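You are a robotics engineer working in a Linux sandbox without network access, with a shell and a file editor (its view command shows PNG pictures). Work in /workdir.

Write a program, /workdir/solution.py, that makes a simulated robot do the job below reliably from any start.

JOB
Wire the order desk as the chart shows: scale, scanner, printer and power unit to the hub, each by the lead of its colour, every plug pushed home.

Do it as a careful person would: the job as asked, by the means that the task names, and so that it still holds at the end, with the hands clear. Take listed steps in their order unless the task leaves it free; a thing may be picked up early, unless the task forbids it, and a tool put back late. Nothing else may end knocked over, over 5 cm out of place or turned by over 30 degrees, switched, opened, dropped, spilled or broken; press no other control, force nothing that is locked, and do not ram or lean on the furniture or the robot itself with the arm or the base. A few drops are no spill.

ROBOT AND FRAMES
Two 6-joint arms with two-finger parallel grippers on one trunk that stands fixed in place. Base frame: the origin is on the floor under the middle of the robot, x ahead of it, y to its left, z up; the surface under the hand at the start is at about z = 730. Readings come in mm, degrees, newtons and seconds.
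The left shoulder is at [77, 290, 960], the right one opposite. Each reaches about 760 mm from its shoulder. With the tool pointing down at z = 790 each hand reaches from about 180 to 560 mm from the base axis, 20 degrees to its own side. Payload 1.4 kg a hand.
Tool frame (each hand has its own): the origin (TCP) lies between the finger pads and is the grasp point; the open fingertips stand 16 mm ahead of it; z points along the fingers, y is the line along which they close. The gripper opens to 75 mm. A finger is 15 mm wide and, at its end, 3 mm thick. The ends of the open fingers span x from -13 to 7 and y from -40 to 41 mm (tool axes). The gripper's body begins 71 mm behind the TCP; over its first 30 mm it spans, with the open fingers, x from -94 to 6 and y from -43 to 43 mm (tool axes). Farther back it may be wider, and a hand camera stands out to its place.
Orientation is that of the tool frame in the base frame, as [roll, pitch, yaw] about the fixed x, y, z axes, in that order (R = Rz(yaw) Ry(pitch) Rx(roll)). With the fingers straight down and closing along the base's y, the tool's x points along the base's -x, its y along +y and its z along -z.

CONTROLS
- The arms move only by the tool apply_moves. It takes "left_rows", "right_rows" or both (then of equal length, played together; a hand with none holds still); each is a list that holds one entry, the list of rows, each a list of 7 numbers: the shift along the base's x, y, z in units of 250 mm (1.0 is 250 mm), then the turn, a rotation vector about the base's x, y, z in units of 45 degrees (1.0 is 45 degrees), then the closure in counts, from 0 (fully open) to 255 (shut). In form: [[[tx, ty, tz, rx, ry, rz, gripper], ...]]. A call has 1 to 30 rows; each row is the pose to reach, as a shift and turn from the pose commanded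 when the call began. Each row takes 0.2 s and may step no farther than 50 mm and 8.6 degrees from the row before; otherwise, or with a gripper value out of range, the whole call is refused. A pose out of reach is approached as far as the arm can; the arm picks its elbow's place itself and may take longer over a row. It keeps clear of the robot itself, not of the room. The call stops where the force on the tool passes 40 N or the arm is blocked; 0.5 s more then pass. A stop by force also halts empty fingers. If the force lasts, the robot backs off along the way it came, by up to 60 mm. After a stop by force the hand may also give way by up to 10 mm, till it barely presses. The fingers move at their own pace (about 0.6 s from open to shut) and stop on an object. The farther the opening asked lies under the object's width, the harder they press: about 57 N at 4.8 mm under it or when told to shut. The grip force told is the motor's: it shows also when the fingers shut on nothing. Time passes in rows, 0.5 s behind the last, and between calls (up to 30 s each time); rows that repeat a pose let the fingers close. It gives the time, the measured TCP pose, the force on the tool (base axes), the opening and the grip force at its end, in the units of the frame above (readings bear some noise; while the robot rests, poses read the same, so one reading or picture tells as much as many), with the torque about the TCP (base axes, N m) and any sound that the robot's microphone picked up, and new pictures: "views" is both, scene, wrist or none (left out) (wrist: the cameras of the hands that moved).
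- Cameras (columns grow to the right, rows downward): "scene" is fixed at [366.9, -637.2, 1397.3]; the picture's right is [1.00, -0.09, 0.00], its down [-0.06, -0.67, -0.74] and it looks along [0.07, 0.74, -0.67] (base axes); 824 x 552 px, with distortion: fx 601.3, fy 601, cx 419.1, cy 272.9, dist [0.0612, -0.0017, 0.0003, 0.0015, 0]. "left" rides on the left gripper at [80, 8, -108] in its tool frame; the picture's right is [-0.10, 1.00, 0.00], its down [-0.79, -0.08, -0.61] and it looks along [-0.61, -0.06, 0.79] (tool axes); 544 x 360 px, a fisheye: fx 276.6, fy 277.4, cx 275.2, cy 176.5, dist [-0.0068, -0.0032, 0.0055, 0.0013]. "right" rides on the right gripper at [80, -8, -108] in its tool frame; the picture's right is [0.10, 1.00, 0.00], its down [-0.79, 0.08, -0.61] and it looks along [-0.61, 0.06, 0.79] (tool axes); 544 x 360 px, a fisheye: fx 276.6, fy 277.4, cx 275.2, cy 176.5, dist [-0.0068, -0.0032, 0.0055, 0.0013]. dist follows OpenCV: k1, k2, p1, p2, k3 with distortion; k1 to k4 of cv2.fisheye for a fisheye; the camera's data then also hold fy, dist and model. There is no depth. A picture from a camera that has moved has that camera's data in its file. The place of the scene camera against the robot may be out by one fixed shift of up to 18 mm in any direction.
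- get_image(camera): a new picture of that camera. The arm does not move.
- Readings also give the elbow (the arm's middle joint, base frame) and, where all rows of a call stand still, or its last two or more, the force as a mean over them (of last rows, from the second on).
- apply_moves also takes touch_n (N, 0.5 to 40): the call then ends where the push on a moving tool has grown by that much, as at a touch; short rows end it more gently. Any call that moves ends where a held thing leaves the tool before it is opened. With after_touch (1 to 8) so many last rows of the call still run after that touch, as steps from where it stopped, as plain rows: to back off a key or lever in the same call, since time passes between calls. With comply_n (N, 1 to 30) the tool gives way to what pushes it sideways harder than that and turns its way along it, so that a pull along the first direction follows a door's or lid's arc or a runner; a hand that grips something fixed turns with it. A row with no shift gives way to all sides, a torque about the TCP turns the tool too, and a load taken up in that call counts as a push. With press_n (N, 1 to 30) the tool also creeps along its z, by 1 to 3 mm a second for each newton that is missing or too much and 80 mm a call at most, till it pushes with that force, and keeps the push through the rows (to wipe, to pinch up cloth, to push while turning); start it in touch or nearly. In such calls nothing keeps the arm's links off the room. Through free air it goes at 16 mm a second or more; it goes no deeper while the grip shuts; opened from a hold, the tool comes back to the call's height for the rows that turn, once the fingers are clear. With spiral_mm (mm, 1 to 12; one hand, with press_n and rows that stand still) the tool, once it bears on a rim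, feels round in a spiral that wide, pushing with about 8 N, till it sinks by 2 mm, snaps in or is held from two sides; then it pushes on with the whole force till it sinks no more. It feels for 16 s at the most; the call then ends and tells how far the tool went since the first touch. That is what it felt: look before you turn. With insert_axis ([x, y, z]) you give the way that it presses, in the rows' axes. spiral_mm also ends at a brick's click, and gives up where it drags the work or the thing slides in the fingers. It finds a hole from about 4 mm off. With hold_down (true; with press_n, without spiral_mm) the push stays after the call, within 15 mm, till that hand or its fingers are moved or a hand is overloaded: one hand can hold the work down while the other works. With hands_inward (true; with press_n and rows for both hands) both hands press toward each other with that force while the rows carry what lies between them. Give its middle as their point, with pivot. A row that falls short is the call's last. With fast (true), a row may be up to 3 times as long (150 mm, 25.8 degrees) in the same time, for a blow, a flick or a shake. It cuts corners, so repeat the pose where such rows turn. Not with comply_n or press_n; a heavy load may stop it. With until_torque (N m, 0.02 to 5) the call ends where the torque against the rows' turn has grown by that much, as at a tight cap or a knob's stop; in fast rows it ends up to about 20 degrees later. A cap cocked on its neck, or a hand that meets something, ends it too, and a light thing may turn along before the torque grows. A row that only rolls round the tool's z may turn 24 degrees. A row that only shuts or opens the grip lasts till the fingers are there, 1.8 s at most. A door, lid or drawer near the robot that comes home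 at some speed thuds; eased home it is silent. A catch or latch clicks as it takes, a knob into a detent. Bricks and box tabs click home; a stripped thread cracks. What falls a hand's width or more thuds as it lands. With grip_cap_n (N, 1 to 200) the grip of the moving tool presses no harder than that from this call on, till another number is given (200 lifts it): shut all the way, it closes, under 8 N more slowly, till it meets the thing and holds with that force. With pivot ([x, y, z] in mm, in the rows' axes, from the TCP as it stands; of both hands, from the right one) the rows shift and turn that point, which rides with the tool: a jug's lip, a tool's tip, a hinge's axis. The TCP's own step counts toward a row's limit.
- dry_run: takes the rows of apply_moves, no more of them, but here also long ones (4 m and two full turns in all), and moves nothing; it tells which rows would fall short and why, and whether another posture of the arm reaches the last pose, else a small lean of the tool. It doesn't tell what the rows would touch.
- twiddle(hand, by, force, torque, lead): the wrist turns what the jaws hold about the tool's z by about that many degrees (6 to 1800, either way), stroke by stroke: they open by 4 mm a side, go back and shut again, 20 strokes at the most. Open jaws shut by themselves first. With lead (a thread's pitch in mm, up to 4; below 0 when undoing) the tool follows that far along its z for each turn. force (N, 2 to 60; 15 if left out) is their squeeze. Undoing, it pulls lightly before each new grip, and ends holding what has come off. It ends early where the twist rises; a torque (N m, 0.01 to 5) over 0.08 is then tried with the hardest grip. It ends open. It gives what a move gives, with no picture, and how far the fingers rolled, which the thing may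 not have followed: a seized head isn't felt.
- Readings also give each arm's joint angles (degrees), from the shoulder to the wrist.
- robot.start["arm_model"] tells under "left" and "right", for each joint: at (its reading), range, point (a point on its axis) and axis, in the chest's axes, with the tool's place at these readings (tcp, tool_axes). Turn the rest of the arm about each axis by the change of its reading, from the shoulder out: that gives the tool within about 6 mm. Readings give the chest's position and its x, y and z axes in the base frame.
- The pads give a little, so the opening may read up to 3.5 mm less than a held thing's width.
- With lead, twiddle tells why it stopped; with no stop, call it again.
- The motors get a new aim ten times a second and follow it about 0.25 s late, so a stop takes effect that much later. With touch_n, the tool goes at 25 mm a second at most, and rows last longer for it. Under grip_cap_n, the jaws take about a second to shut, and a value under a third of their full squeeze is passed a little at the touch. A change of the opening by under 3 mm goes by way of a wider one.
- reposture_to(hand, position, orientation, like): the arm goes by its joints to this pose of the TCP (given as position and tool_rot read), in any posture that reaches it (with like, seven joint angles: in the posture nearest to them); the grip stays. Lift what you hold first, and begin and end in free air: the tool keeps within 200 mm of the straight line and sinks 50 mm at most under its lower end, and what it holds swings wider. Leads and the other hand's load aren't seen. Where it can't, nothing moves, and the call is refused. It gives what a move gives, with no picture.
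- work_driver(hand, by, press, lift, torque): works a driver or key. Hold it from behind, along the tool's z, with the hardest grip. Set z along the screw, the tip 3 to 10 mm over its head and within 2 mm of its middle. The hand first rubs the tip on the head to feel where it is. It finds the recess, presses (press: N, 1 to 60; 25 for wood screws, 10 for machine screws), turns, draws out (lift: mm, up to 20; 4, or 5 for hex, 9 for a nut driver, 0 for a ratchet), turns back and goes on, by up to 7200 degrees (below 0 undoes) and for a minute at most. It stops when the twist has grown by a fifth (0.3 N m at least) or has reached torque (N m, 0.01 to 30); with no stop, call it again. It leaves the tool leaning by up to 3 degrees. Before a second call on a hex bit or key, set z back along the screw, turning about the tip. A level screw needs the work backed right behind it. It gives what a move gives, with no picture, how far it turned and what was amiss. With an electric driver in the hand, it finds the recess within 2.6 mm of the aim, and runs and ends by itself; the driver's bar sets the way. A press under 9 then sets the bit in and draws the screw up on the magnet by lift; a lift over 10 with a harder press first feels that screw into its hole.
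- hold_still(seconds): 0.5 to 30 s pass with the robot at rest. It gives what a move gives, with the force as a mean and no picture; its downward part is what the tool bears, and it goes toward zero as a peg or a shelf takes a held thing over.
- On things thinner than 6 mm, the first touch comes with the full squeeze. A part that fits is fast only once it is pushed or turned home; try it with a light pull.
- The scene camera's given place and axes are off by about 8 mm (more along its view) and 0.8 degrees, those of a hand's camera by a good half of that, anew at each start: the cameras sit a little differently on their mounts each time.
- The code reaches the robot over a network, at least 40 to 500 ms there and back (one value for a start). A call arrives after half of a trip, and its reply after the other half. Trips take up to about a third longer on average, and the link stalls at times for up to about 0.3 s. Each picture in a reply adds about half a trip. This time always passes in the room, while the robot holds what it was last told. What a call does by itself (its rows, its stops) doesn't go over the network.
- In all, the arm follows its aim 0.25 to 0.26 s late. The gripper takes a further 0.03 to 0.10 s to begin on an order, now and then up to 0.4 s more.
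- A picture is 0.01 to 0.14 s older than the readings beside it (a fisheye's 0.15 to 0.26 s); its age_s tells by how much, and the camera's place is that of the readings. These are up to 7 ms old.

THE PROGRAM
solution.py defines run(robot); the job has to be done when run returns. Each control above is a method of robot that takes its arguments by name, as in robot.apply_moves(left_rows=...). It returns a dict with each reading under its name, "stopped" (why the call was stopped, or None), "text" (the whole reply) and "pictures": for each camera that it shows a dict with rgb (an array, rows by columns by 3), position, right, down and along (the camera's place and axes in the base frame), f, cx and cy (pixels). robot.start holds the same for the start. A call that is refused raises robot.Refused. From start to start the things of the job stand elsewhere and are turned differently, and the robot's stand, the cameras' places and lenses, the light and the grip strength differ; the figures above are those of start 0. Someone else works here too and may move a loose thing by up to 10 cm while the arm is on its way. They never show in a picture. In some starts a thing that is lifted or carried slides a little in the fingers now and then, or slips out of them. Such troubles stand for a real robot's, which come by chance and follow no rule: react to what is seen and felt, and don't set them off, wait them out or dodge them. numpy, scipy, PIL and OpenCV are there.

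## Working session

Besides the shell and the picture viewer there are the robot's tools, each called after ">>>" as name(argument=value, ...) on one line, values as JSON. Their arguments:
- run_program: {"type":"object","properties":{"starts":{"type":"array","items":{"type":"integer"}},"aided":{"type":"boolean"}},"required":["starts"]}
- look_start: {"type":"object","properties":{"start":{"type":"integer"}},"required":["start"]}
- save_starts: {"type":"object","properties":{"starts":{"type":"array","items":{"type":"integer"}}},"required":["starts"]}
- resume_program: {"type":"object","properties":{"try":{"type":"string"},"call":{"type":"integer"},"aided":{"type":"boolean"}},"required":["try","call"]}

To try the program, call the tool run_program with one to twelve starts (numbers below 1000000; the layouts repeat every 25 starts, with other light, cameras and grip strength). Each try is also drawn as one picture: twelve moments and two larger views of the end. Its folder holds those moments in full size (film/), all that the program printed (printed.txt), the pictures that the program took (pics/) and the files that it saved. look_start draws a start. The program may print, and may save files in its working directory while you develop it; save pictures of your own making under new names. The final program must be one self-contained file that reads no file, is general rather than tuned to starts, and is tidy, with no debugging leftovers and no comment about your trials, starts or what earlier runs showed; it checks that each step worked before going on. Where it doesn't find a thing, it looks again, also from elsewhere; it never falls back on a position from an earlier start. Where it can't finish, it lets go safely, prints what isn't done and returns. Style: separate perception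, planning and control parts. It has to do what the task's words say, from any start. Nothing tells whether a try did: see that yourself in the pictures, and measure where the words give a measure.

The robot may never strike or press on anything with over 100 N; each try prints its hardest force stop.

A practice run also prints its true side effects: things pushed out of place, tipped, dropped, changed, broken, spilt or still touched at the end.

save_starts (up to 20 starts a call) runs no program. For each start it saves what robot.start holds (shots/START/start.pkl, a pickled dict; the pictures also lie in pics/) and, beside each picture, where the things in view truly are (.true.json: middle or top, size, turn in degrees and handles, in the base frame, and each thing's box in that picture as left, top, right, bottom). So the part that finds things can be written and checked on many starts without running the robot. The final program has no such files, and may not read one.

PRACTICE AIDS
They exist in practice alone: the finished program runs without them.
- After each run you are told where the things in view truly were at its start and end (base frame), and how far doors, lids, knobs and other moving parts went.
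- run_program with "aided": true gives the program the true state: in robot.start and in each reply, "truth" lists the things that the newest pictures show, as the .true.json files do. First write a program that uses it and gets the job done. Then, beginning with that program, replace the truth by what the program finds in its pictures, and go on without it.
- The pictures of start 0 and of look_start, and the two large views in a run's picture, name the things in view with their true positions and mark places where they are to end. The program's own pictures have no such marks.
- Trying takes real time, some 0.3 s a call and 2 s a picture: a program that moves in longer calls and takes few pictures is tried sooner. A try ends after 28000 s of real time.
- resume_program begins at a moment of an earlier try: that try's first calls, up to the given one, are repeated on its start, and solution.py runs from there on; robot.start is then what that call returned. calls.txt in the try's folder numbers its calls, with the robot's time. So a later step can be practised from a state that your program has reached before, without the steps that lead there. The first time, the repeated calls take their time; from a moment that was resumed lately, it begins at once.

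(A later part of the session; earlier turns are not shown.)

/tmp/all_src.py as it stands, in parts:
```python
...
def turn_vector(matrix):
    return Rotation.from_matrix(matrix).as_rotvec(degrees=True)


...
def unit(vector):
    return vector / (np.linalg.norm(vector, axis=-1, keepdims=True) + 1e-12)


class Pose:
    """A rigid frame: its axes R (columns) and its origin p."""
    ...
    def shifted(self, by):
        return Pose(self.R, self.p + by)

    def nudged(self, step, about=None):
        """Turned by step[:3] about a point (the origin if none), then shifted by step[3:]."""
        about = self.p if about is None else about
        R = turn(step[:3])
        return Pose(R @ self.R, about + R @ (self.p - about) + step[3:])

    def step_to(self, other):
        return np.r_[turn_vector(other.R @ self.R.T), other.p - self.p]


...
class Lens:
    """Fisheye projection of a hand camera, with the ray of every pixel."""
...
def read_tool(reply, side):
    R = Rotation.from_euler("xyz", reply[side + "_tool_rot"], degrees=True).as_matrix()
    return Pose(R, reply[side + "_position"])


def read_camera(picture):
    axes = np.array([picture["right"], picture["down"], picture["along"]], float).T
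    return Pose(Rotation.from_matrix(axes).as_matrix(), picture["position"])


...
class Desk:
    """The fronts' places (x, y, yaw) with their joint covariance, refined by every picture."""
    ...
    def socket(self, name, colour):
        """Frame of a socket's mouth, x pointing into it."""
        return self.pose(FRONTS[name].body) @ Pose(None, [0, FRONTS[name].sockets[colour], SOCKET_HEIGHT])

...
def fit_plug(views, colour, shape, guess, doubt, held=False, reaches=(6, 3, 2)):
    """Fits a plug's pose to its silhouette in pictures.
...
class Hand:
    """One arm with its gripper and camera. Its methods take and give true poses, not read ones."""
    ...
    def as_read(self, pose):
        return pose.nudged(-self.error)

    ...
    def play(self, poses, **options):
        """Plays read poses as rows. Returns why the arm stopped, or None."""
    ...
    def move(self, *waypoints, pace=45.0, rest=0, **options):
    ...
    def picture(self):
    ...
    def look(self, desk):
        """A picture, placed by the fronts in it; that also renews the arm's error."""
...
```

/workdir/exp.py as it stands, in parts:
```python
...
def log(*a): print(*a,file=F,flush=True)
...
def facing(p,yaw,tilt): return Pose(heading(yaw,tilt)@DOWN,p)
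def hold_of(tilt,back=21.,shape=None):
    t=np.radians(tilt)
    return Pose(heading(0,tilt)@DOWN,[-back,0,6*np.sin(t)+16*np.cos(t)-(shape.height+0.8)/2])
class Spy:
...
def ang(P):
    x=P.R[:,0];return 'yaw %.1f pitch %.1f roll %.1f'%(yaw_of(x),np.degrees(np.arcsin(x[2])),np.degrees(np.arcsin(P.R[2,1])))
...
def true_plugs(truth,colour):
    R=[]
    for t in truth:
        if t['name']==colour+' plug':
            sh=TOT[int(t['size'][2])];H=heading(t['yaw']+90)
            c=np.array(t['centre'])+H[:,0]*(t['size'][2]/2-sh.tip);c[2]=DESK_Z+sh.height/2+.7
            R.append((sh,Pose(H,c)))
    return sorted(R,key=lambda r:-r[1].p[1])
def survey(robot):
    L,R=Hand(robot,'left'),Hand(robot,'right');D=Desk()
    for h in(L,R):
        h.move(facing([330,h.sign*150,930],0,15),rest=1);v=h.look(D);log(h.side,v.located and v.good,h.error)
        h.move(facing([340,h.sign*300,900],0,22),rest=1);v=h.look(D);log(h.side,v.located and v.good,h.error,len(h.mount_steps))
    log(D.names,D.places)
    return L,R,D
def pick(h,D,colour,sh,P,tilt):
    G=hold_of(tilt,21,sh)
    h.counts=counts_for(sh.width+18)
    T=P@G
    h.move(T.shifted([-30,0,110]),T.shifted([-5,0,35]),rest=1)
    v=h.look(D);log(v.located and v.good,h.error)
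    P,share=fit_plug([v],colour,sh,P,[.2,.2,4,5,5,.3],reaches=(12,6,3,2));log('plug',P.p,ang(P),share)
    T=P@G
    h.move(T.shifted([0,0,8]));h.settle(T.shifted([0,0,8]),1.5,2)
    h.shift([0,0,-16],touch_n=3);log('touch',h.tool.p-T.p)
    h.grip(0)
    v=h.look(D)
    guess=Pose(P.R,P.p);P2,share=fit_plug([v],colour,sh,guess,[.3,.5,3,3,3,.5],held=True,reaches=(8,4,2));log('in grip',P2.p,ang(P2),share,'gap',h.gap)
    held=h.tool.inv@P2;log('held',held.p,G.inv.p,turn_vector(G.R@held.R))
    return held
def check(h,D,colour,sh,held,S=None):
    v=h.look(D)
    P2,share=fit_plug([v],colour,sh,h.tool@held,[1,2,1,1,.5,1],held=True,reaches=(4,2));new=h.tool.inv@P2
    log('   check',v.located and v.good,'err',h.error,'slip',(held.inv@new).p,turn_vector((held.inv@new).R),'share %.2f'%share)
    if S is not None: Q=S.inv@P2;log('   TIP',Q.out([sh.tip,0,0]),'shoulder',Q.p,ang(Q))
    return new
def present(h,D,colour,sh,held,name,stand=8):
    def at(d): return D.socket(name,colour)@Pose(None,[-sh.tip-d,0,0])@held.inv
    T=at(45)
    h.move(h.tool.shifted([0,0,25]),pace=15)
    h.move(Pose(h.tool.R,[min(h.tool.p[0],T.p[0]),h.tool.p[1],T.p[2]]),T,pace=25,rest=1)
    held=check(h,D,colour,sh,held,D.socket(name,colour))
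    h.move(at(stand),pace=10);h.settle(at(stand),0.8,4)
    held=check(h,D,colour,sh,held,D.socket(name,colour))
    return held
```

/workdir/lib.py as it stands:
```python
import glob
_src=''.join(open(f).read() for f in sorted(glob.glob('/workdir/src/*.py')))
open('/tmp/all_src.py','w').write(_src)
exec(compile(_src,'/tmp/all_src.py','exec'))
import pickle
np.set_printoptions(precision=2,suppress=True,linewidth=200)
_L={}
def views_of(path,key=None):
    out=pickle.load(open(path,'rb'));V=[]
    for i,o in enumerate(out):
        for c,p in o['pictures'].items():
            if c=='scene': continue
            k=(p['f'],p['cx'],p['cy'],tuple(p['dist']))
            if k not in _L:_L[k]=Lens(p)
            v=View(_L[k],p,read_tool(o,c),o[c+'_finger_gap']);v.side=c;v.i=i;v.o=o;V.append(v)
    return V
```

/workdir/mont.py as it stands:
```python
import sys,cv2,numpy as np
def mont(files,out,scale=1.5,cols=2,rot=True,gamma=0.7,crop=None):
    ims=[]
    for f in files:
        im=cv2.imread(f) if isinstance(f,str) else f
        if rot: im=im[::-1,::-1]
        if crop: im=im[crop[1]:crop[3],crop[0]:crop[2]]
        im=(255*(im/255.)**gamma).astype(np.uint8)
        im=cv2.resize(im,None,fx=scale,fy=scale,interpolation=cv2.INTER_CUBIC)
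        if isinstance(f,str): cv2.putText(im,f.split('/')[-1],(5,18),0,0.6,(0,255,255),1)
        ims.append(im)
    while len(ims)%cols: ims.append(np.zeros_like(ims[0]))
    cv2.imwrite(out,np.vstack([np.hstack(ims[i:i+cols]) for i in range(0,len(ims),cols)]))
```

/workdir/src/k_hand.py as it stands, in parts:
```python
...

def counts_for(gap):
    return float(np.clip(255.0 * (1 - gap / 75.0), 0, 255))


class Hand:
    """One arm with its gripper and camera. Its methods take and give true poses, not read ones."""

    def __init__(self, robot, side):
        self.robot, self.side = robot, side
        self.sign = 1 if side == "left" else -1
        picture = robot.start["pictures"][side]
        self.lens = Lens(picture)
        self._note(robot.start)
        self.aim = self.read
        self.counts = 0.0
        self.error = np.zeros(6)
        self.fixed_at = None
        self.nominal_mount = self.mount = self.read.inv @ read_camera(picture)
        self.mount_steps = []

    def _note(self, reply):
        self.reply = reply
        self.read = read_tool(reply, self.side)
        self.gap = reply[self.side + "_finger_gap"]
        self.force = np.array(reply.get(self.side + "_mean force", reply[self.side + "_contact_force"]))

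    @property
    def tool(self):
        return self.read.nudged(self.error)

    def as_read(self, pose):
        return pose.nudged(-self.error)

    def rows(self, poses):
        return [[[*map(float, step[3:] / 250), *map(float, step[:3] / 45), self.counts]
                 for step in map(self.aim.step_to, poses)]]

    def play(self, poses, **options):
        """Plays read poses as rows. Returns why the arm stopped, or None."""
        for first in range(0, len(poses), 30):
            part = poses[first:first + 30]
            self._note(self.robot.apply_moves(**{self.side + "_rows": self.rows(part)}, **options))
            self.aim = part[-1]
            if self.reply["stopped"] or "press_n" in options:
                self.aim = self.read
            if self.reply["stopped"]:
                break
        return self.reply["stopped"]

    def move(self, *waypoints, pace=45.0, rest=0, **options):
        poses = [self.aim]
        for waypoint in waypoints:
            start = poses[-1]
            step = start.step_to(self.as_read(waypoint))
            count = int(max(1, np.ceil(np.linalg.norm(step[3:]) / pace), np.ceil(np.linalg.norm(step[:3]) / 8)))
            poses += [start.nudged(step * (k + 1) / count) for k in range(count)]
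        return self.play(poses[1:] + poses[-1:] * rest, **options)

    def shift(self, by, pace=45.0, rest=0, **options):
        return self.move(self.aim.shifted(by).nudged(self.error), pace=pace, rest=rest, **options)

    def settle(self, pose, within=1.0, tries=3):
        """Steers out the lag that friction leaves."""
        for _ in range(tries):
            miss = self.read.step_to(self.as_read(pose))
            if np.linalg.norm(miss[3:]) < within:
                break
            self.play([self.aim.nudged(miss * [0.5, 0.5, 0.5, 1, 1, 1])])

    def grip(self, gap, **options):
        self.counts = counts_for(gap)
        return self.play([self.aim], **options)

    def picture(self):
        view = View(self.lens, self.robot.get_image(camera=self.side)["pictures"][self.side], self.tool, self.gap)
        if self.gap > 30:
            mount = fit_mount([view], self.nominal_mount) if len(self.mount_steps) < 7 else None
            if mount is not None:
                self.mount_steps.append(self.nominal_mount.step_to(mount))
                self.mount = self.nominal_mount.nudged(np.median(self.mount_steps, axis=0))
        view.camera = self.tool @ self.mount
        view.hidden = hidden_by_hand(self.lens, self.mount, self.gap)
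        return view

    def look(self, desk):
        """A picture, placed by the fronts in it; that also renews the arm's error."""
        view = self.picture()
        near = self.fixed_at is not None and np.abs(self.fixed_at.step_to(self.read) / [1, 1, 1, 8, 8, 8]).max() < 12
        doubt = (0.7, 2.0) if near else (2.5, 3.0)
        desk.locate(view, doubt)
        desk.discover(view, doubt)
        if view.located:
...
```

```bash
cd /workdir; ls runs/008_start0/pics/*.png | wc -l; python3 - <<'E'
import sys;sys.path.insert(0,'/workdir')
from mont import *
import glob
f=sorted(glob.glob('/workdir/runs/008_start0/pics/*.png'));print([x.split('/')[-1] for x in f])
g=[x for x in f if int(x.split('/')[-1][:3])>0]
mont([g[i] for i in (5,6,7,9,14,16,17,18,19)],'/workdir/v/a.png',1.0,3)
E
```

```text
25
['000_left.png', '000_right.png', '000_scene.png', '002_left.png', '004_left.png', '007_right.png', '009_right.png', '012_left.png', '018_left.png', '021_left.png', '028_left.png', '031_left.png', '034_left.png', '036_left.png', '040_left.png', '042_left.png', '045_right.png', '051_right.png', '054_right.png', '059_right.png', '061_right.png', '064_right.png', '066_right.png', '070_right.png', '072_right.png']
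```

View /workdir/v/a.png

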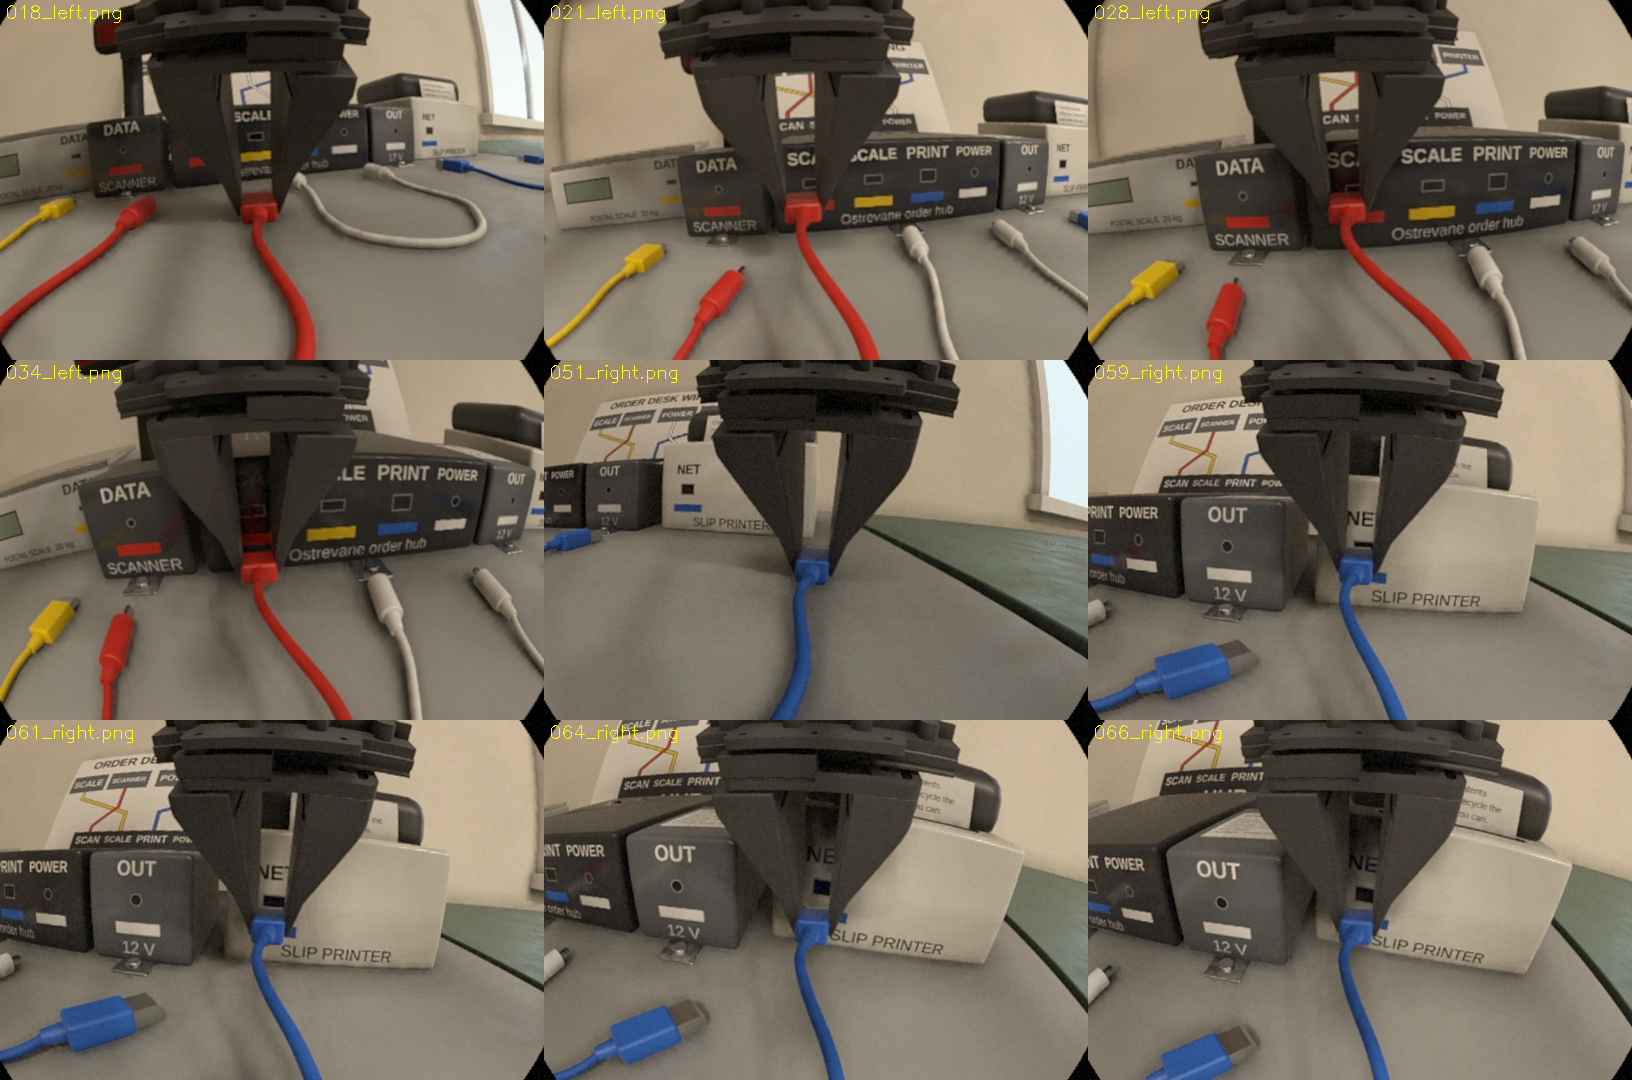

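```bash
cd /workdir; cat > src/b_zarm.py <<'E'


class Linkage:
    """An arm's kinematics, and its joints as springs with friction. Poses are as read."""

    JOINTS = [0, 1, 3, 4, 5, 6]
    STIFFNESS = np.radians([80.0, 80.0, 80.0, 10.0, 10.0, 10.0]) * 1000
    DEAD_BAND = np.array([0.18, 0.43, 0.30, 0.33, 0.24, 0.24])

    def __init__(self, start, side):
        model, chest = start["arm_model"][side], np.array(start["chest position"])
        self.at = np.array(model["at"])[self.JOINTS]
        self.range = np.array(model["range"], float)[self.JOINTS]
        self.points = np.array(model["point"])[self.JOINTS] + chest
        self.axes = unit(np.array(model["axis"], float)[self.JOINTS])
        self.rest = Pose(Rotation.from_matrix(np.array(model["tool_axes"]).T).as_matrix(), model["tcp"] + chest)

    def chain(self, angles):
        """The tool's pose, and each joint's axis and point, at these angles."""
        link, axes, points = Pose(), [], []
        for axis, point, angle in zip(self.axes, self.points, angles - self.at):
            axes.append(link.R @ axis)
            points.append(link.out(point))
            link = link @ Pose().nudged(np.r_[axis * angle, 0, 0, 0], point)
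        return link @ self.rest, np.array(axes), np.array(points)

    def pose(self, angles):
        return self.chain(angles)[0]

    def solve(self, pose, angles):
        """Joint angles for a pose, starting from near ones."""
        for _ in range(30):
            tool, axes, points = self.chain(angles)
            jacobian = np.vstack([axes.T, np.radians(np.cross(axes, tool.p - points)).T])
            step = np.linalg.solve(jacobian.T @ jacobian + 1e-4 * np.eye(6), jacobian.T @ tool.step_to(pose))
            angles = angles + step * min(1.0, 25 / (np.abs(step).max() + 1e-9))
            if np.abs(step).max() < 0.002:
                break
        return angles

    def wind_up(self, angles, force, point):
        """How far the joints' aims must lead their angles for the tool to exert a force at a point."""
        _, axes, points = self.chain(angles)
        return np.cross(axes, point - points) @ force / self.STIFFNESS
E
cat > solution.py <<'E'
import sys;sys.path.insert(0,'/workdir')
from exp import *
def run(robot):
    start=robot.start
    robot=Spy(robot)
    L,R=Hand(robot,'left'),Hand(robot,'right');D=Desk()
    K=Linkage(start,'left');log(K.range)
    R.move(facing([300,-300,950],0,10))
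    L.picture();L.move(facing([290,150,870],0,0),rest=1);L.look(D);log(L.mount_steps)
    L.move(facing([340,100,860],0,30),rest=1);L.look(D)
    S=D.socket('hub','yellow');L.counts=255
    base=facing(S.p+[-60,0,12],0,42);L.move(base,rest=1);L.look(D)
    def Q(pose): return K.solve(pose,np.array(L.reply['left_joint angles'])[K.JOINTS])
    rng=np.random.default_rng(0);bias=np.zeros(6);rec=[]
    for mode in('ff','dither','slowff'):
      for k in range(14):
        goal=L.as_read(base).shifted([(k%4)*5-8,*rng.normal(0,.7,2)])
        q,g=Q(L.read),Q(goal);ff=K.DEAD_BAND*np.tanh((g-q)/0.15)
        if mode=='ff': qs=[g+ff+bias]*2
        if mode=='slowff': qs=[q+(g-q)*(i+1)/5+ff+bias for i in range(5)]
        if mode=='dither':
            ff=ff*0;s=np.array([1,1,-1,1,1,1]);qs=[g+bias+s*K.DEAD_BAND*a for a in(3,-3,2.5,-2.2,1.8,-1.5,1.2,-.8,0)]
        L.play([K.pose(x) for x in qs]);e=g-Q(L.read);bias+=0.3*e
        rec.append((mode,goal.step_to(L.read)));log(mode,goal.step_to(L.read),e,bias)
    # stiffness: fingertips on the hub's face
    S=D.socket('hub','yellow');tip=np.array([-4.5,0,16])
    T=facing([0,0,0],0,42);T=T.shifted(S.p+[0,-23,6]-T.out(tip))
    L.move(T.shifted([-6,0,0]),pace=15);L.move(T.shifted([1,0,0]),pace=2)
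    g=Q(L.read);point=L.read.out(tip)
    for f in([1,0,0],[2,0,0],[4,0,0],[6,0,0],[8,0,0],[10,0,0],[10,1.5,0],[10,-1.5,0],[10,0,1.5],[10,0,-1.5],[13,0,0],[16,0,0],[20,0,0],[10,0,0],[3,0,0],[0,0,0]):
        a=K.pose(g+bias+K.wind_up(g,np.array(f,float),point));st=L.aim.step_to(a);n=int(np.linalg.norm(st[3:])/8)+1
        L.play([L.aim.nudged(st*(i+1)/n) for i in range(n)]+[a]*2)
        q=Q(L.read);log('F',f,L.force,L.reply['left_moment'],'moved',K.pose(g).step_to(L.read),'lag',Q(L.aim)-bias-q,'pred',K.wind_up(q,-L.force,L.read.out(tip)))
        if f[0] in(10,20) and f[1]==f[2]==0: L.look(D);log('err',L.error)
    L.move(T.shifted([-60,0,20]))
E
```

```text
(no output)
```

>>> run_program(starts=[0], aided=true)

```text
start 0: the program ran to its end; ended at 130 s after 72 calls; force stops 0; side effects: none; picture: runs/009_start0/film.png
truly, at the start (base frame, mm): red lead middle [350.0, 150.0, 733.0]; red plug middle [445.0, 164.0, 736.0], turned -104.0 degrees; red plug middle [426.0, 95.0, 735.0], turned -103.0 degrees; yellow lead middle [396.0, 335.0, 732.0]; yellow plug middle [500.0, 415.0, 734.0], turned -95.0 degrees; yellow plug middle [486.0, 239.0, 735.0], turned -95.0 degrees; blue lead middle [348.0, -180.0, 732.0]; blue plug middle [433.0, -283.0, 736.0], turned -99.0 degrees; blue plug middle [462.0, -109.0, 736.0], turned -99.0 degrees; white lead middle [397.0, 35.0, 733.0]; white plug middle [477.0, -14.0, 736.0], turned -99.0 degrees; white plug middle [489.0, 56.0, 736.0], turned -100.0 degrees; slip printer middle [635.0, -228.0, 794.0], turned -97.0 degrees
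truly, at the end (base frame, mm): red lead middle [350.0, 150.0, 733.0]; red plug middle [445.0, 164.0, 736.0], turned -104.0 degrees; red plug middle [426.0, 95.0, 735.0], turned -103.0 degrees; yellow lead middle [396.0, 335.0, 732.0]; yellow plug middle [500.0, 415.0, 734.0], turned -95.0 degrees; yellow plug middle [486.0, 239.0, 735.0], turned -95.0 degrees; blue lead middle [348.0, -180.0, 732.0]; blue plug middle [433.0, -283.0, 736.0], turned -99.0 degrees; blue plug middle [462.0, -109.0, 736.0], turned -99.0 degrees; white lead middle [397.0, 35.0, 733.0]; white plug middle [477.0, -14.0, 736.0], turned -99.0 degrees; white plug middle [489.0, 56.0, 736.0], turned -100.0 degrees; slip printer middle [635.0, -228.0, 794.0], turned -97.0 degrees; postal scale middle [660.0, 344.0, 767.0], turned -76.0 degrees; wiring chart middle [861.0, 50.0, 868.0], turned -90.0 degrees
```

```bash
cd /workdir; grep -v '^  #.*\[\]$' runs/009_start0/log.txt
```

```text
[[-148.  173.]
 [ -88.  118.]
 [   2.  175.]
 [ -88.   88.]
 [   2.  178.]
 [-118.  118.]]
  #2 get_image
  #4 get_image
[array([ 0.31,  0.02, -0.36, -0.19, -5.03,  3.34]), array([ 0.2 ,  0.02, -0.18, -0.21, -5.  ,  3.55])]
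  #6 get_image
  #8 get_image
ff [ 0.29  0.    0.12 -1.88  3.59 -1.57] [ 0.17  0.22 -0.9   0.59 -0.16  0.2 ] [ 0.05  0.07 -0.27  0.18 -0.05  0.06]
ff [ 0.14  0.2  -0.12 -1.48  1.03 -0.74] [ 0.02  0.12 -0.32  0.01  0.08  0.13] [ 0.06  0.1  -0.36  0.18 -0.02  0.1 ]
ff [ 0.07  0.1   0.01 -1.58  0.56 -1.22] [-0.06  0.03 -0.37  0.2  -0.05 -0.06] [ 0.04  0.11 -0.48  0.24 -0.04  0.08]
ff [ 0.   -0.11  0.04  0.52  0.37 -0.83] [ 0.05 -0.15 -0.05  0.31 -0.04  0.05] [ 0.05  0.07 -0.49  0.33 -0.05  0.09]
ff [-0.23  0.08  0.24  0.02  0.67 -2.18] [ 0.13 -0.27 -0.14  0.38  0.12 -0.25] [ 0.09 -0.01 -0.53  0.44 -0.02  0.02]
ff [-0.36 -0.22 -0.29  2.22 -1.18  1.71] [0.15 0.03 0.26 0.19 0.41 0.26] [ 0.14 -0.   -0.46  0.5   0.11  0.1 ]
ff [-0.    0.09 -0.06 -0.18  0.01  0.39] [ 0.02  0.08  0.04 -0.18  0.09  0.03] [ 0.14  0.02 -0.45  0.45  0.14  0.11]
ff [-0.   -0.01  0.24  0.42 -0.65  0.45] [-0.08 -0.08  0.31 -0.33 -0.2  -0.28] [ 0.12 -0.01 -0.35  0.35  0.07  0.02]
ff [ 0.29  0.1   0.02 -1.18  0.36  1.16] [-0.12  0.27 -0.03 -0.5  -0.23 -0.  ] [ 0.08  0.08 -0.36  0.2   0.01  0.02]
ff [-0.36 -0.12  0.01  1.02 -1.01  1.51] [ 0.05  0.12  0.14  0.01  0.21 -0.12] [ 0.1   0.11 -0.32  0.2   0.07 -0.01]
ff [-0.07 -0.01  0.08 -0.68 -0.13  0.28] [-0.06  0.13 -0.16  0.02 -0.04 -0.15] [ 0.08  0.15 -0.37  0.21  0.06 -0.06]
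ff [-0.   -0.01  0.14  0.02  0.45 -1.61] [ 0.03 -0.22 -0.08  0.27 -0.07 -0.1 ] [ 0.09  0.08 -0.39  0.29  0.04 -0.09]
ff [ 0.29  0.1   0.12  0.72  0.25 -3.13] [-0.   -0.66  0.34  0.08 -0.22  0.02] [ 0.09 -0.11 -0.29  0.31 -0.03 -0.08]
ff [ 0.14  0.1  -0.32  0.32  0.1  -0.92] [ 0.07 -0.18  0.1   0.06  0.18  0.37] [ 0.11 -0.17 -0.26  0.33  0.03  0.03]
dither [ 0.15 -0.1  -0.12 -0.18 -0.5   1.18] [-0.12  0.16  0.03 -0.14 -0.15  0.12] [ 0.07 -0.12 -0.25  0.29 -0.02  0.06]
dither [-0.   -0.01 -0.06  0.62 -0.61  0.88] [-0.01  0.01  0.25 -0.24  0.02  0.04] [ 0.07 -0.12 -0.17  0.22 -0.01  0.08]
dither [-0.14 -0.11  0.11 -0.88 -0.41  1.36] [-0.11  0.32 -0.25  0.02 -0.09 -0.23] [ 0.03 -0.02 -0.25  0.22 -0.04  0.01]
dither [-0.08  0.09 -0.02 -0.18  0.03 -0.71] [ 0.04 -0.07 -0.03  0.07  0.13 -0.02] [ 0.04 -0.04 -0.26  0.24  0.   -0.  ]
dither [ 0.08 -0.1   0.11  0.02 -0.36  0.13] [-0.11 -0.03  0.06 -0.02 -0.23 -0.11] [ 0.01 -0.05 -0.24  0.24 -0.07 -0.03]
dither [-0.14 -0.11  0.11  0.02 -0.77  1.59] [-0.09  0.21  0.03 -0.15 -0.07 -0.2 ] [-0.01  0.01 -0.23  0.19 -0.09 -0.09]
dither [ 0.08 -0.1  -0.19 -0.08 -1.14 -0.72] [-0.15 -0.18  0.04  0.23 -0.07  0.11] [-0.06 -0.04 -0.22  0.26 -0.11 -0.06]
dither [ 0.07  0.1  -0.19  0.12 -0.06  0.69] [ 0.03  0.07  0.13 -0.25  0.13  0.19] [-0.05 -0.02 -0.18  0.18 -0.07 -0.  ]
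dither [ 0.   -0.11  0.14  0.82 -0.2   0.26] [-0.01 -0.09  0.18 -0.04 -0.14 -0.09] [-0.05 -0.05 -0.13  0.17 -0.12 -0.03]
dither [-0.07 -0.01  0.08 -0.08 -0.34 -0.14] [-0.04 -0.03  0.01  0.02 -0.03 -0.14] [-0.06 -0.06 -0.13  0.18 -0.12 -0.07]
dither [ 0.07  0.2  -0.09 -0.28 -1.18 -0.58] [-0.13 -0.19  0.32 -0.35  0.02 -0.07] [-0.1  -0.12 -0.03  0.07 -0.12 -0.09]
dither [ 0.07  0.1   0.01 -0.68  0.03 -0.82] [-0.05 -0.07 -0.05 -0.02 -0.04 -0.05] [-0.12 -0.14 -0.04  0.07 -0.13 -0.11]
dither [ 0.07 -0.    0.11 -0.18  1.88  0.68] [ 0.17  0.26 -0.27  0.01 -0.02  0.09] [-0.07 -0.06 -0.13  0.07 -0.14 -0.08]
dither [-0.08  0.09 -0.12 -0.08  0.28 -2.14] [ 0.09 -0.27 -0.13  0.41  0.22  0.11] [-0.04 -0.14 -0.17  0.19 -0.07 -0.05]
slowff [ 0.   -0.11 -0.26  0.72 -1.12  0.55] [-0.05 -0.06  0.19  0.03  0.07  0.21] [-0.06 -0.16 -0.11  0.2  -0.05  0.02]
slowff [-0.08  0.09  0.08  0.92  0.61  1.2 ] [ 0.18  0.11  0.22 -0.36  0.15  0.01] [-0.   -0.12 -0.04  0.09 -0.    0.02]
slowff [-0.22 -0.12  0.14  1.52 -0.21  1.06] [ 0.11 -0.    0.24 -0.06  0.08 -0.1 ] [ 0.03 -0.12  0.03  0.08  0.02 -0.01]
slowff [ 0.14  0.2   0.18 -0.78  0.86 -0.92] [ 0.01 -0.05 -0.03 -0.21 -0.11 -0.14] [ 0.03 -0.14  0.02  0.01 -0.01 -0.05]
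slowff [-0.07 -0.01  0.08  1.02 -0.55  1.52] [ 0.03  0.07  0.35 -0.4   0.01 -0.08] [ 0.04 -0.12  0.13 -0.11 -0.01 -0.08]
slowff [-0.01  0.09  0.24 -0.88  0.77 -1.49] [ 0.   -0.09 -0.21  0.14 -0.1  -0.24] [ 0.04 -0.15  0.06 -0.06 -0.04 -0.15]
slowff [ 0.22  0.   -0.05 -0.38  0.04 -0.12] [-0.08 -0.01  0.01 -0.08 -0.16  0.09] [ 0.02 -0.15  0.07 -0.09 -0.09 -0.12]
slowff [ 0.15 -0.1  -0.02  0.52  0.05  0.06] [-0.02 -0.07  0.1   0.02 -0.14  0.12] [ 0.01 -0.17  0.09 -0.08 -0.13 -0.09]
slowff [-0.14 -0.11 -0.09  1.52 -1.12 -0.13] [ 0.03 -0.25  0.32  0.12  0.12  0.06] [ 0.02 -0.25  0.19 -0.05 -0.1  -0.07]
slowff [-0.    0.09 -0.06 -0.88  0.21 -1.34] [-0.01 -0.08 -0.21  0.22  0.07 -0.  ] [ 0.01 -0.27  0.13  0.02 -0.08 -0.07]
slowff [-0.   -0.01  0.04 -0.18 -0.46  0.18] [-0.08  0.01  0.05 -0.09 -0.08 -0.1 ] [-0.01 -0.27  0.14 -0.01 -0.1  -0.1 ]
slowff [ 0.15 -0.    0.08 -0.48  1.15 -0.56] [ 0.04  0.03 -0.22  0.13 -0.12  0.05] [ 0.   -0.26  0.08  0.03 -0.13 -0.09]
slowff [-0.08  0.09 -0.12  0.32 -0.15  0.18] [ 0.07 -0.01  0.11 -0.1   0.21  0.09] [ 0.03 -0.26  0.11  0.   -0.07 -0.06]
slowff [ 0.08 -0.1   0.01 -0.78  0.45  0.5 ] [-0.06  0.21 -0.3   0.14 -0.14  0.02] [ 0.01 -0.2   0.02  0.05 -0.11 -0.05]
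F [1, 0, 0] [ 1.27 -1.85 -0.35] [0.01, 0.06, -0.03] moved [-0.07 -0.1   0.03  0.   -0.4   0.9 ] lag [-0.23  0.01 -0.26 -1.03  0.36 -0.06] pred [-0.4   0.14  0.46  2.37  1.3  -0.42]
F [2, 0, 0] [-1.24 -0.01 -0.72] [0.02, 0.04, 0.07] moved [ 0.  -0.1  0.1  0.5  0.2  0.9] lag [-0.34 -0.14 -0.38 -2.16  0.72 -0.02] pred [-0.23 -0.4  -0.44 -1.81  0.68  0.01]
F [4, 0, 0] [-5.65 -0.01  0.16] [-0.03, -0.03, 0.02] moved [-0.14 -0.3   0.26  1.1   0.7   1.2 ] lag [-0.63 -0.28 -1.01 -3.93  1.49 -0.1 ] pred [-1.02 -0.55 -1.2  -5.8   2.26  0.02]
F [6, 0, 0] [-5.84  0.89 -2.04] [0.0, 0.19, -0.02] moved [-0.06 -0.4   0.33  1.6   0.5   2.  ] lag [-1.03 -0.5  -1.27 -6.17  2.15 -0.1 ] pred [-0.75 -1.44 -1.89 -8.19  2.    0.24]
F [8, 0, 0] [-6.99  0.09  0.35] [0.0, 0.09, -0.01] moved [-0.13 -0.5   0.46  2.1   1.    2.  ] lag [-1.32 -0.71 -1.79 -8.1   2.93 -0.15] pred [-1.23 -0.62 -1.46 -7.12  2.64  0.06]
F [10, 0, 0] [-8.44 -0.37 -0.72] [0.0, 0.11, -0.01] moved [-0.13 -0.6   0.46  2.6   1.5   2.  ] lag [ -1.62  -0.92  -2.3  -10.01   3.74  -0.05] pred [-1.65 -1.14 -1.96 -9.09  3.89 -0.03]
  #59 get_image
err [ 1.26  1.42 -1.31  0.55  4.06 -5.02]
F [10, 1.5, 0] [-9.76 -1.53  0.67] [-0.05, 0.01, -0.01] moved [-0.12 -0.7   0.66  2.6   2.1   1.8 ] lag [-2.12 -0.78 -2.24 -8.8   4.99 -0.51] pred [-2.28 -0.69 -1.76 -8.66  5.16 -0.29]
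F [10, -1.5, 0] [-9.49  1.88  0.56] [0.0, 0.03, 0.07] moved [-0.34 -0.81  0.46  2.5   0.8   2.1 ] lag [ -1.17  -0.95  -2.78 -10.61   2.35   0.21] pred [ -1.07  -0.94  -2.22 -10.77   1.9    0.47]
F [10, 0, 1.5] [-9.24  0.28 -2.08] [0.0, 0.07, 0.01] moved [-0.26 -0.81  0.63  3.    1.7   2.5 ] lag [ -1.59  -1.38  -2.82 -10.8    4.01  -0.16] pred [ -1.57  -1.77  -2.56 -11.34   3.91   0.13]
F [10, 0, -1.5] [-8.75 -0.22  1.58] [0.01, 0.02, 0.03] moved [-0.27 -0.71  0.53  2.5   1.6   1.7 ] lag [-1.61 -0.32 -2.19 -8.61  3.41 -0.13] pred [-1.65 -0.34 -1.51 -7.84  3.33 -0.01]
F [13, 0, 0] [-13.03   1.3   -1.15] [-0.01, 0.12, 0.02] moved [-0.33 -0.91  0.66  3.4   2.    2.6 ] lag [ -2.08  -1.12  -3.22 -12.68   4.9   -0.13] pred [ -1.9   -1.91  -3.31 -15.31   4.21   0.38]
F [16, 0, 0] [-16.73   1.2   -0.42] [-0.02, 0.09, 0.03] moved [-0.33 -1.01  0.96  4.3   2.5   2.9 ] lag [ -2.58  -1.51  -3.71 -15.92   5.92  -0.3 ] pred [ -2.59  -2.02  -3.93 -18.56   5.56   0.4 ]
  #66 t=119 l 6 {} [515.5, 53.7, 784.2] F [-1.8, 0.6, 0.5] gap 0.0 ['stops so far: 1', 'stopped in row 6 (left hand): the arm was blocked (hand on something outside); the commanded pose is now the measured one']
F [20, 0, 0] [-20.2    0.97  -1.25] [-0.02, 0.07, -0.04] moved [ 0.48  1.61  0.47 -4.3   6.8  -3.8 ] lag [-0.01  0.2  -0.02 -0.05  0.11  0.05] pred [ -3.23  -2.77  -4.94 -23.23   7.69   0.33]
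  #67 get_image
err [ 1.04  0.87 -1.07  2.4   4.6  -3.14]
  #68 t=123 l 13 {} [522.7, 53.0, 788.5] F [-12.4, 1.1, 1.9] gap 0.0 ['stops so far: 1']
F [10, 0, 0] [-11.86   1.31   1.37] [-0.03, 0.06, 0.05] moved [ 0.84 -0.97  1.25  2.9   6.1   0.5 ] lag [-1.57 -1.01 -2.65 -9.78  2.5  -0.01] pred [ -1.65  -0.87  -2.47 -12.3    2.98   0.4 ]
  #69 get_image
err [ 1.29  1.59 -1.43 -0.05  3.98 -5.34]
  #70 t=127 l 9 {} [520.7, 51.7, 787.4] F [-5.6, 1.6, 0.4] gap 0.0 ['stops so far: 1']
F [3, 0, 0] [-5.34  1.58  0.44] [-0.03, 0.02, 0.03] moved [ 1.04 -0.67  0.75  0.9   4.8  -0.6 ] lag [-0.5  -0.3  -1.16 -2.61 -0.19  0.22] pred [-0.41 -0.53 -1.3  -6.36  0.49  0.39]
  #71 t=129 l 5 {} [519.9, 51.0, 787.1] F [-1.7, 0.9, -0.1] gap 0.0 ['stops so far: 1']
F [0, 0, 0] [-1.4   0.74  0.56] [0.05, 0.02, 0.02] moved [ 1.04 -0.57  0.65  0.1   4.1  -0.9 ] lag [-0.05  0.02 -0.52  0.47 -1.37  0.17] pred [ 0.    0.   -0.29 -1.58 -0.29  0.18]
  #72 t=130 l 2 {} [476.1, 42.9, 815.7] F [3.2, -1.6, -0.7] gap 0.0 ['stops so far: 1']
```

```bash
cd /workdir; python3 - <<'E'
s=open('src/k_hand.py').read()
a=s.index('class Hand:');b=s.index('    def picture(self):')
s=s[:a]+'''class Hand:
    """One arm with its gripper and camera. Its methods take and give true poses, not read ones."""

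    def __init__(self, robot, side):
        self.robot, self.side = robot, side
        self.sign = 1 if side == "left" else -1
        self.linkage = Linkage(robot.start, side)
        picture = robot.start["pictures"][side]
        self.lens = Lens(picture)
        self._note(robot.start)
        self.aim = self.goal = self.read
        self.free_moves = 0
        self.counts = 0.0
        self.error = np.zeros(6)
        self.fixed_at = None
        self.nominal_mount = self.mount = self.read.inv @ read_camera(picture)
        self.mount_steps = []

    def _note(self, reply):
        self.reply = reply
        self.read = read_tool(reply, self.side)
        self.angles = self.linkage.solve(self.read, np.array(reply[self.side + "_joint angles"])[Linkage.JOINTS])
        self.gap = reply[self.side + "_finger_gap"]
        self.force = np.array(reply.get(self.side + "_mean force", reply[self.side + "_contact_force"]))

    @property
    def tool(self):
        return self.read.nudged(self.error)

    def as_read(self, pose):
        return pose.nudged(-self.error)

    def _play(self, aims, **options):
        """Sends aims as rows, with rows between those that lie far apart. Returns why the arm stopped."""
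        aims = [pose for start, end in zip([self.aim] + aims, aims) for pose in between(start, end, 48, 8.3)]
        for first in range(0, len(aims), 30):
            part = aims[first:first + 30]
            rows = [[*map(float, step[3:] / 250), *map(float, step[:3] / 45), self.counts]
                    for step in map(self.aim.step_to, part)]
            self._note(self.robot.apply_moves(**{self.side + "_rows": [rows]}, **options))
            self.aim = part[-1]
            if self.reply["stopped"]:
                self.aim, self.goal, self.free_moves = self.read, self.read, 0
                break
        return self.reply["stopped"]

    def follow(self, poses, forces=None, point=None, **options):
        """Goes through poses, one a row, leading each joint by its dead band and by what the forces need."""
        angles, aims = self.angles, []
        lead = np.zeros(6)
        for index, pose in enumerate(poses):
            self.goal = self.as_read(pose)
            before, angles = angles, self.linkage.solve(self.goal, angles)
            lead = np.clip(lead + (angles - before) * 6, -1, 1)
            aim = angles + lead * Linkage.DEAD_BAND
            if forces is not None:
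                aim = aim + self.linkage.wind_up(angles, forces[index], self.linkage.pose(angles).out(point))
            aims.append(self.goal @ self.linkage.pose(angles).inv @ self.linkage.pose(aim))
        return self._play(aims, **options)

    def move(self, *waypoints, pace=40.0, rest=0, free=True, **options):
        """Goes along straight lines; `pace` is in mm a row. A free move also teaches where the aim truly is."""
        poses = [self.goal.nudged(self.error)]
        for waypoint in waypoints:
            poses += between(poses[-1], waypoint, pace, 7.0)
        stopped = self.follow(poses[1:] + poses[-1:] * rest, **options)
        miss = self.goal.step_to(self.read)
        if free and not stopped and np.linalg.norm(miss[3:]) < 10:
            self.free_moves += 1
            self.aim = self.aim.nudged(miss * max(0.8 / self.free_moves, 0.2))
        return stopped

    def shift(self, by, **options):
        return self.move(self.goal.nudged(self.error).shifted(by), **options)

    def grip(self, gap, **options):
        self.counts = counts_for(gap)
        return self._play([self.aim], **options)

'''+s[b:]
s=s.replace('def counts_for','''def between(start, end, most_mm, most_degrees):
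    """Poses in even steps from start (left out) to end."""
    step = start.step_to(end)
    count = int(max(1, np.ceil(np.linalg.norm(step[3:]) / most_mm), np.ceil(np.linalg.norm(step[:3]) / most_degrees)))
    return [start.nudged(step * (k + 1) / count) for k in range(count)]


def counts_for''')
open('src/k_hand.py','w').write(s)
s=open('exp.py').read()
a=s.index('def survey')
s=s[:a]+'''def survey(robot):
    L,R=Hand(robot,'left'),Hand(robot,'right');D=Desk()
    for h in(L,R):
        h.picture()
        h.move(facing([290,h.sign*150,880],0,0),rest=1);v=h.look(D);log(h.side,v.located and v.good,h.error)
        h.move(facing([340,h.sign*280,880],0,28),rest=1);v=h.look(D);log(h.side,v.located and v.good,h.error,len(h.mount_steps))
    log(D.names,D.places)
    return L,R,D
def pick(h,D,colour,sh,P,tilt):
    G=hold_of(tilt,21,sh)
    h.counts=counts_for(sh.width+18)
    T=P@G
    h.move(T.shifted([-30,0,110]),T.shifted([-5,0,35]),rest=1)
    v=h.look(D);log(v.located and v.good,h.error)
    P,share=fit_plug([v],colour,sh,P,[.2,.2,4,5,5,.3],reaches=(12,6,3,2));log('plug',P.p,ang(P),share)
    T=P@G
    h.move(T.shifted([0,0,7]),pace=15);h.move(T.shifted([0,0,.5]),pace=2,free=False);log('down',h.tool.p-T.p)
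    h.grip(0)
    v=h.look(D)
    guess=Pose(P.R,P.p);P2,share=fit_plug([v],colour,sh,guess,[.3,.5,3,3,3,1],held=True,reaches=(8,4,2));log('in grip',P2.p,ang(P2),share,'gap',h.gap)
    held=h.tool.inv@P2;log('held',held.p,G.inv.p,turn_vector(G.R@held.R))
    return held
def check(h,D,colour,sh,held,S=None):
    v=h.look(D)
    P2,share=fit_plug([v],colour,sh,h.tool@held,[1,2,1,1,.5,1],held=True,reaches=(4,2));new=h.tool.inv@P2
    log('   check',v.located and v.good,'err',h.error,'slip',(held.inv@new).p,turn_vector((held.inv@new).R),'share %.2f'%share)
    if S is not None: Q=D.socket(*S).inv@P2;log('   TIP',Q.out([sh.tip,0,0]),'shoulder',Q.p,ang(Q))
    return new
def present(h,D,colour,sh,held,name,stand=6):
    def at(d): return D.socket(name,colour)@Pose(None,[-sh.tip-d,0,0])@held.inv
    T=at(45)
    h.move(h.tool.shifted([0,0,25]),pace=15)
    h.move(Pose(h.tool.R,[min(h.tool.p[0],T.p[0]),h.tool.p[1],T.p[2]]),T,pace=25,rest=1)
    held=check(h,D,colour,sh,held,(name,colour))
    h.move(at(stand),pace=8,rest=1)
    held=check(h,D,colour,sh,held,(name,colour))
    return held
def insert(h,D,colour,sh,held,name):
    S=D.socket(name,colour);e=S.R[:,0];point=held.out([sh.tip,0,0])
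    def tip(): return (S.inv@h.tool@held).out([sh.tip,0,0])
    def at(t): return S@Pose(None,np.asarray(t,float)-[sh.tip,0,0])@held.inv
    off=np.zeros(3)
    for k in range(10):
        h.move(at([-2,0,0]+off),at([3.5,0,0]+off),pace=1.5,free=False);t=tip();log('peck',t,h.force)
        if t[0]>2: break
        off[1:]-=0.4*t[1:]
        h.move(at([-4,0,0]+off),pace=3,free=False);log('   back',tip())
    check(h,D,colour,sh,held,(name,colour));S=D.socket(name,colour)
    f0=0
    for f in(1,2,3,4,5,6,7,8,10,12,14,16):
        t=tip();p=at([t[0]+1,0,0])
        h.follow([p]*3,[e*(f0+(f-f0)*(i+1)/3) for i in range(3)],point);f0=f;log('push',f,tip(),ang(S.inv@h.tool@held),h.force)
        if 'click' in h.reply['text']: break
    check(h,D,colour,sh,held,(name,colour))
    p=h.tool;h.follow([p]*4,[e*f0*a for a in(.7,.4,.2,0)],point);log('relaxed',tip(),h.force)
    check(h,D,colour,sh,held,(name,colour))
'''
open('exp.py','w').write(s)
E
cat > solution.py <<'E'
import sys;sys.path.insert(0,'/workdir')
from exp import *
def run(robot):
    truth=robot.start['truth']
    robot=Spy(robot)
    L,R,D=survey(robot)
    for h,colour,i,name in((L,'red',1,'hub'),(R,'blue',1,'printer')):
        sh,P=true_plugs(truth,colour)[i]
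        log('=====',colour,sh.name,name)
        held=pick(h,D,colour,sh,P,42)
        held=present(h,D,colour,sh,held,name)
        insert(h,D,colour,sh,held,name)
        h.grip(sh.width+14)
        h.shift([-25,0,30]);h.look(D)
        h.move(facing([340,h.sign*300,900],0,22),rest=1);h.look(D)
        log(D.names,D.places)
E
```

```text
(no output)
```

>>> run_program(starts=[0], aided=true)

```text
start 0: the program ran to its end; ended at 166 s after 114 calls; force stops 0; side effects: none; picture: runs/010_start0/film.png
truly, at the start (base frame, mm): red lead middle [350.0, 150.0, 733.0]; red plug middle [445.0, 164.0, 736.0], turned -104.0 degrees; red plug middle [426.0, 95.0, 735.0], turned -103.0 degrees; yellow lead middle [396.0, 335.0, 732.0]; yellow plug middle [500.0, 415.0, 734.0], turned -95.0 degrees; yellow plug middle [486.0, 239.0, 735.0], turned -95.0 degrees; blue lead middle [348.0, -180.0, 732.0]; blue plug middle [433.0, -283.0, 736.0], turned -99.0 degrees; blue plug middle [462.0, -109.0, 736.0], turned -99.0 degrees; white lead middle [397.0, 35.0, 733.0]; white plug middle [477.0, -14.0, 736.0], turned -99.0 degrees; white plug middle [489.0, 56.0, 736.0], turned -100.0 degrees; slip printer middle [635.0, -228.0, 794.0], turned -97.0 degrees
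truly, at the end (base frame, mm): red lead middle [415.0, 128.0, 748.0]; red plug middle [473.0, 186.0, 736.0], turned -77.0 degrees; red plug middle [521.0, 119.0, 770.0], turned -90.0 degrees; yellow lead middle [396.0, 335.0, 732.0]; yellow plug middle [500.0, 415.0, 734.0], turned -95.0 degrees; yellow plug middle [486.0, 239.0, 735.0], turned -95.0 degrees; blue lead middle [407.0, -121.0, 741.0]; blue plug middle [538.0, -172.0, 769.0], turned -96.0 degrees; blue plug middle [463.0, -105.0, 736.0], turned -131.0 degrees; white lead middle [397.0, 35.0, 733.0]; white plug middle [477.0, -14.0, 736.0], turned -99.0 degrees; white plug middle [489.0, 56.0, 736.0], turned -100.0 degrees; slip printer middle [635.0, -228.0, 794.0], turned -97.0 degrees; postal scale middle [660.0, 344.0, 767.0], turned -76.0 degrees
```

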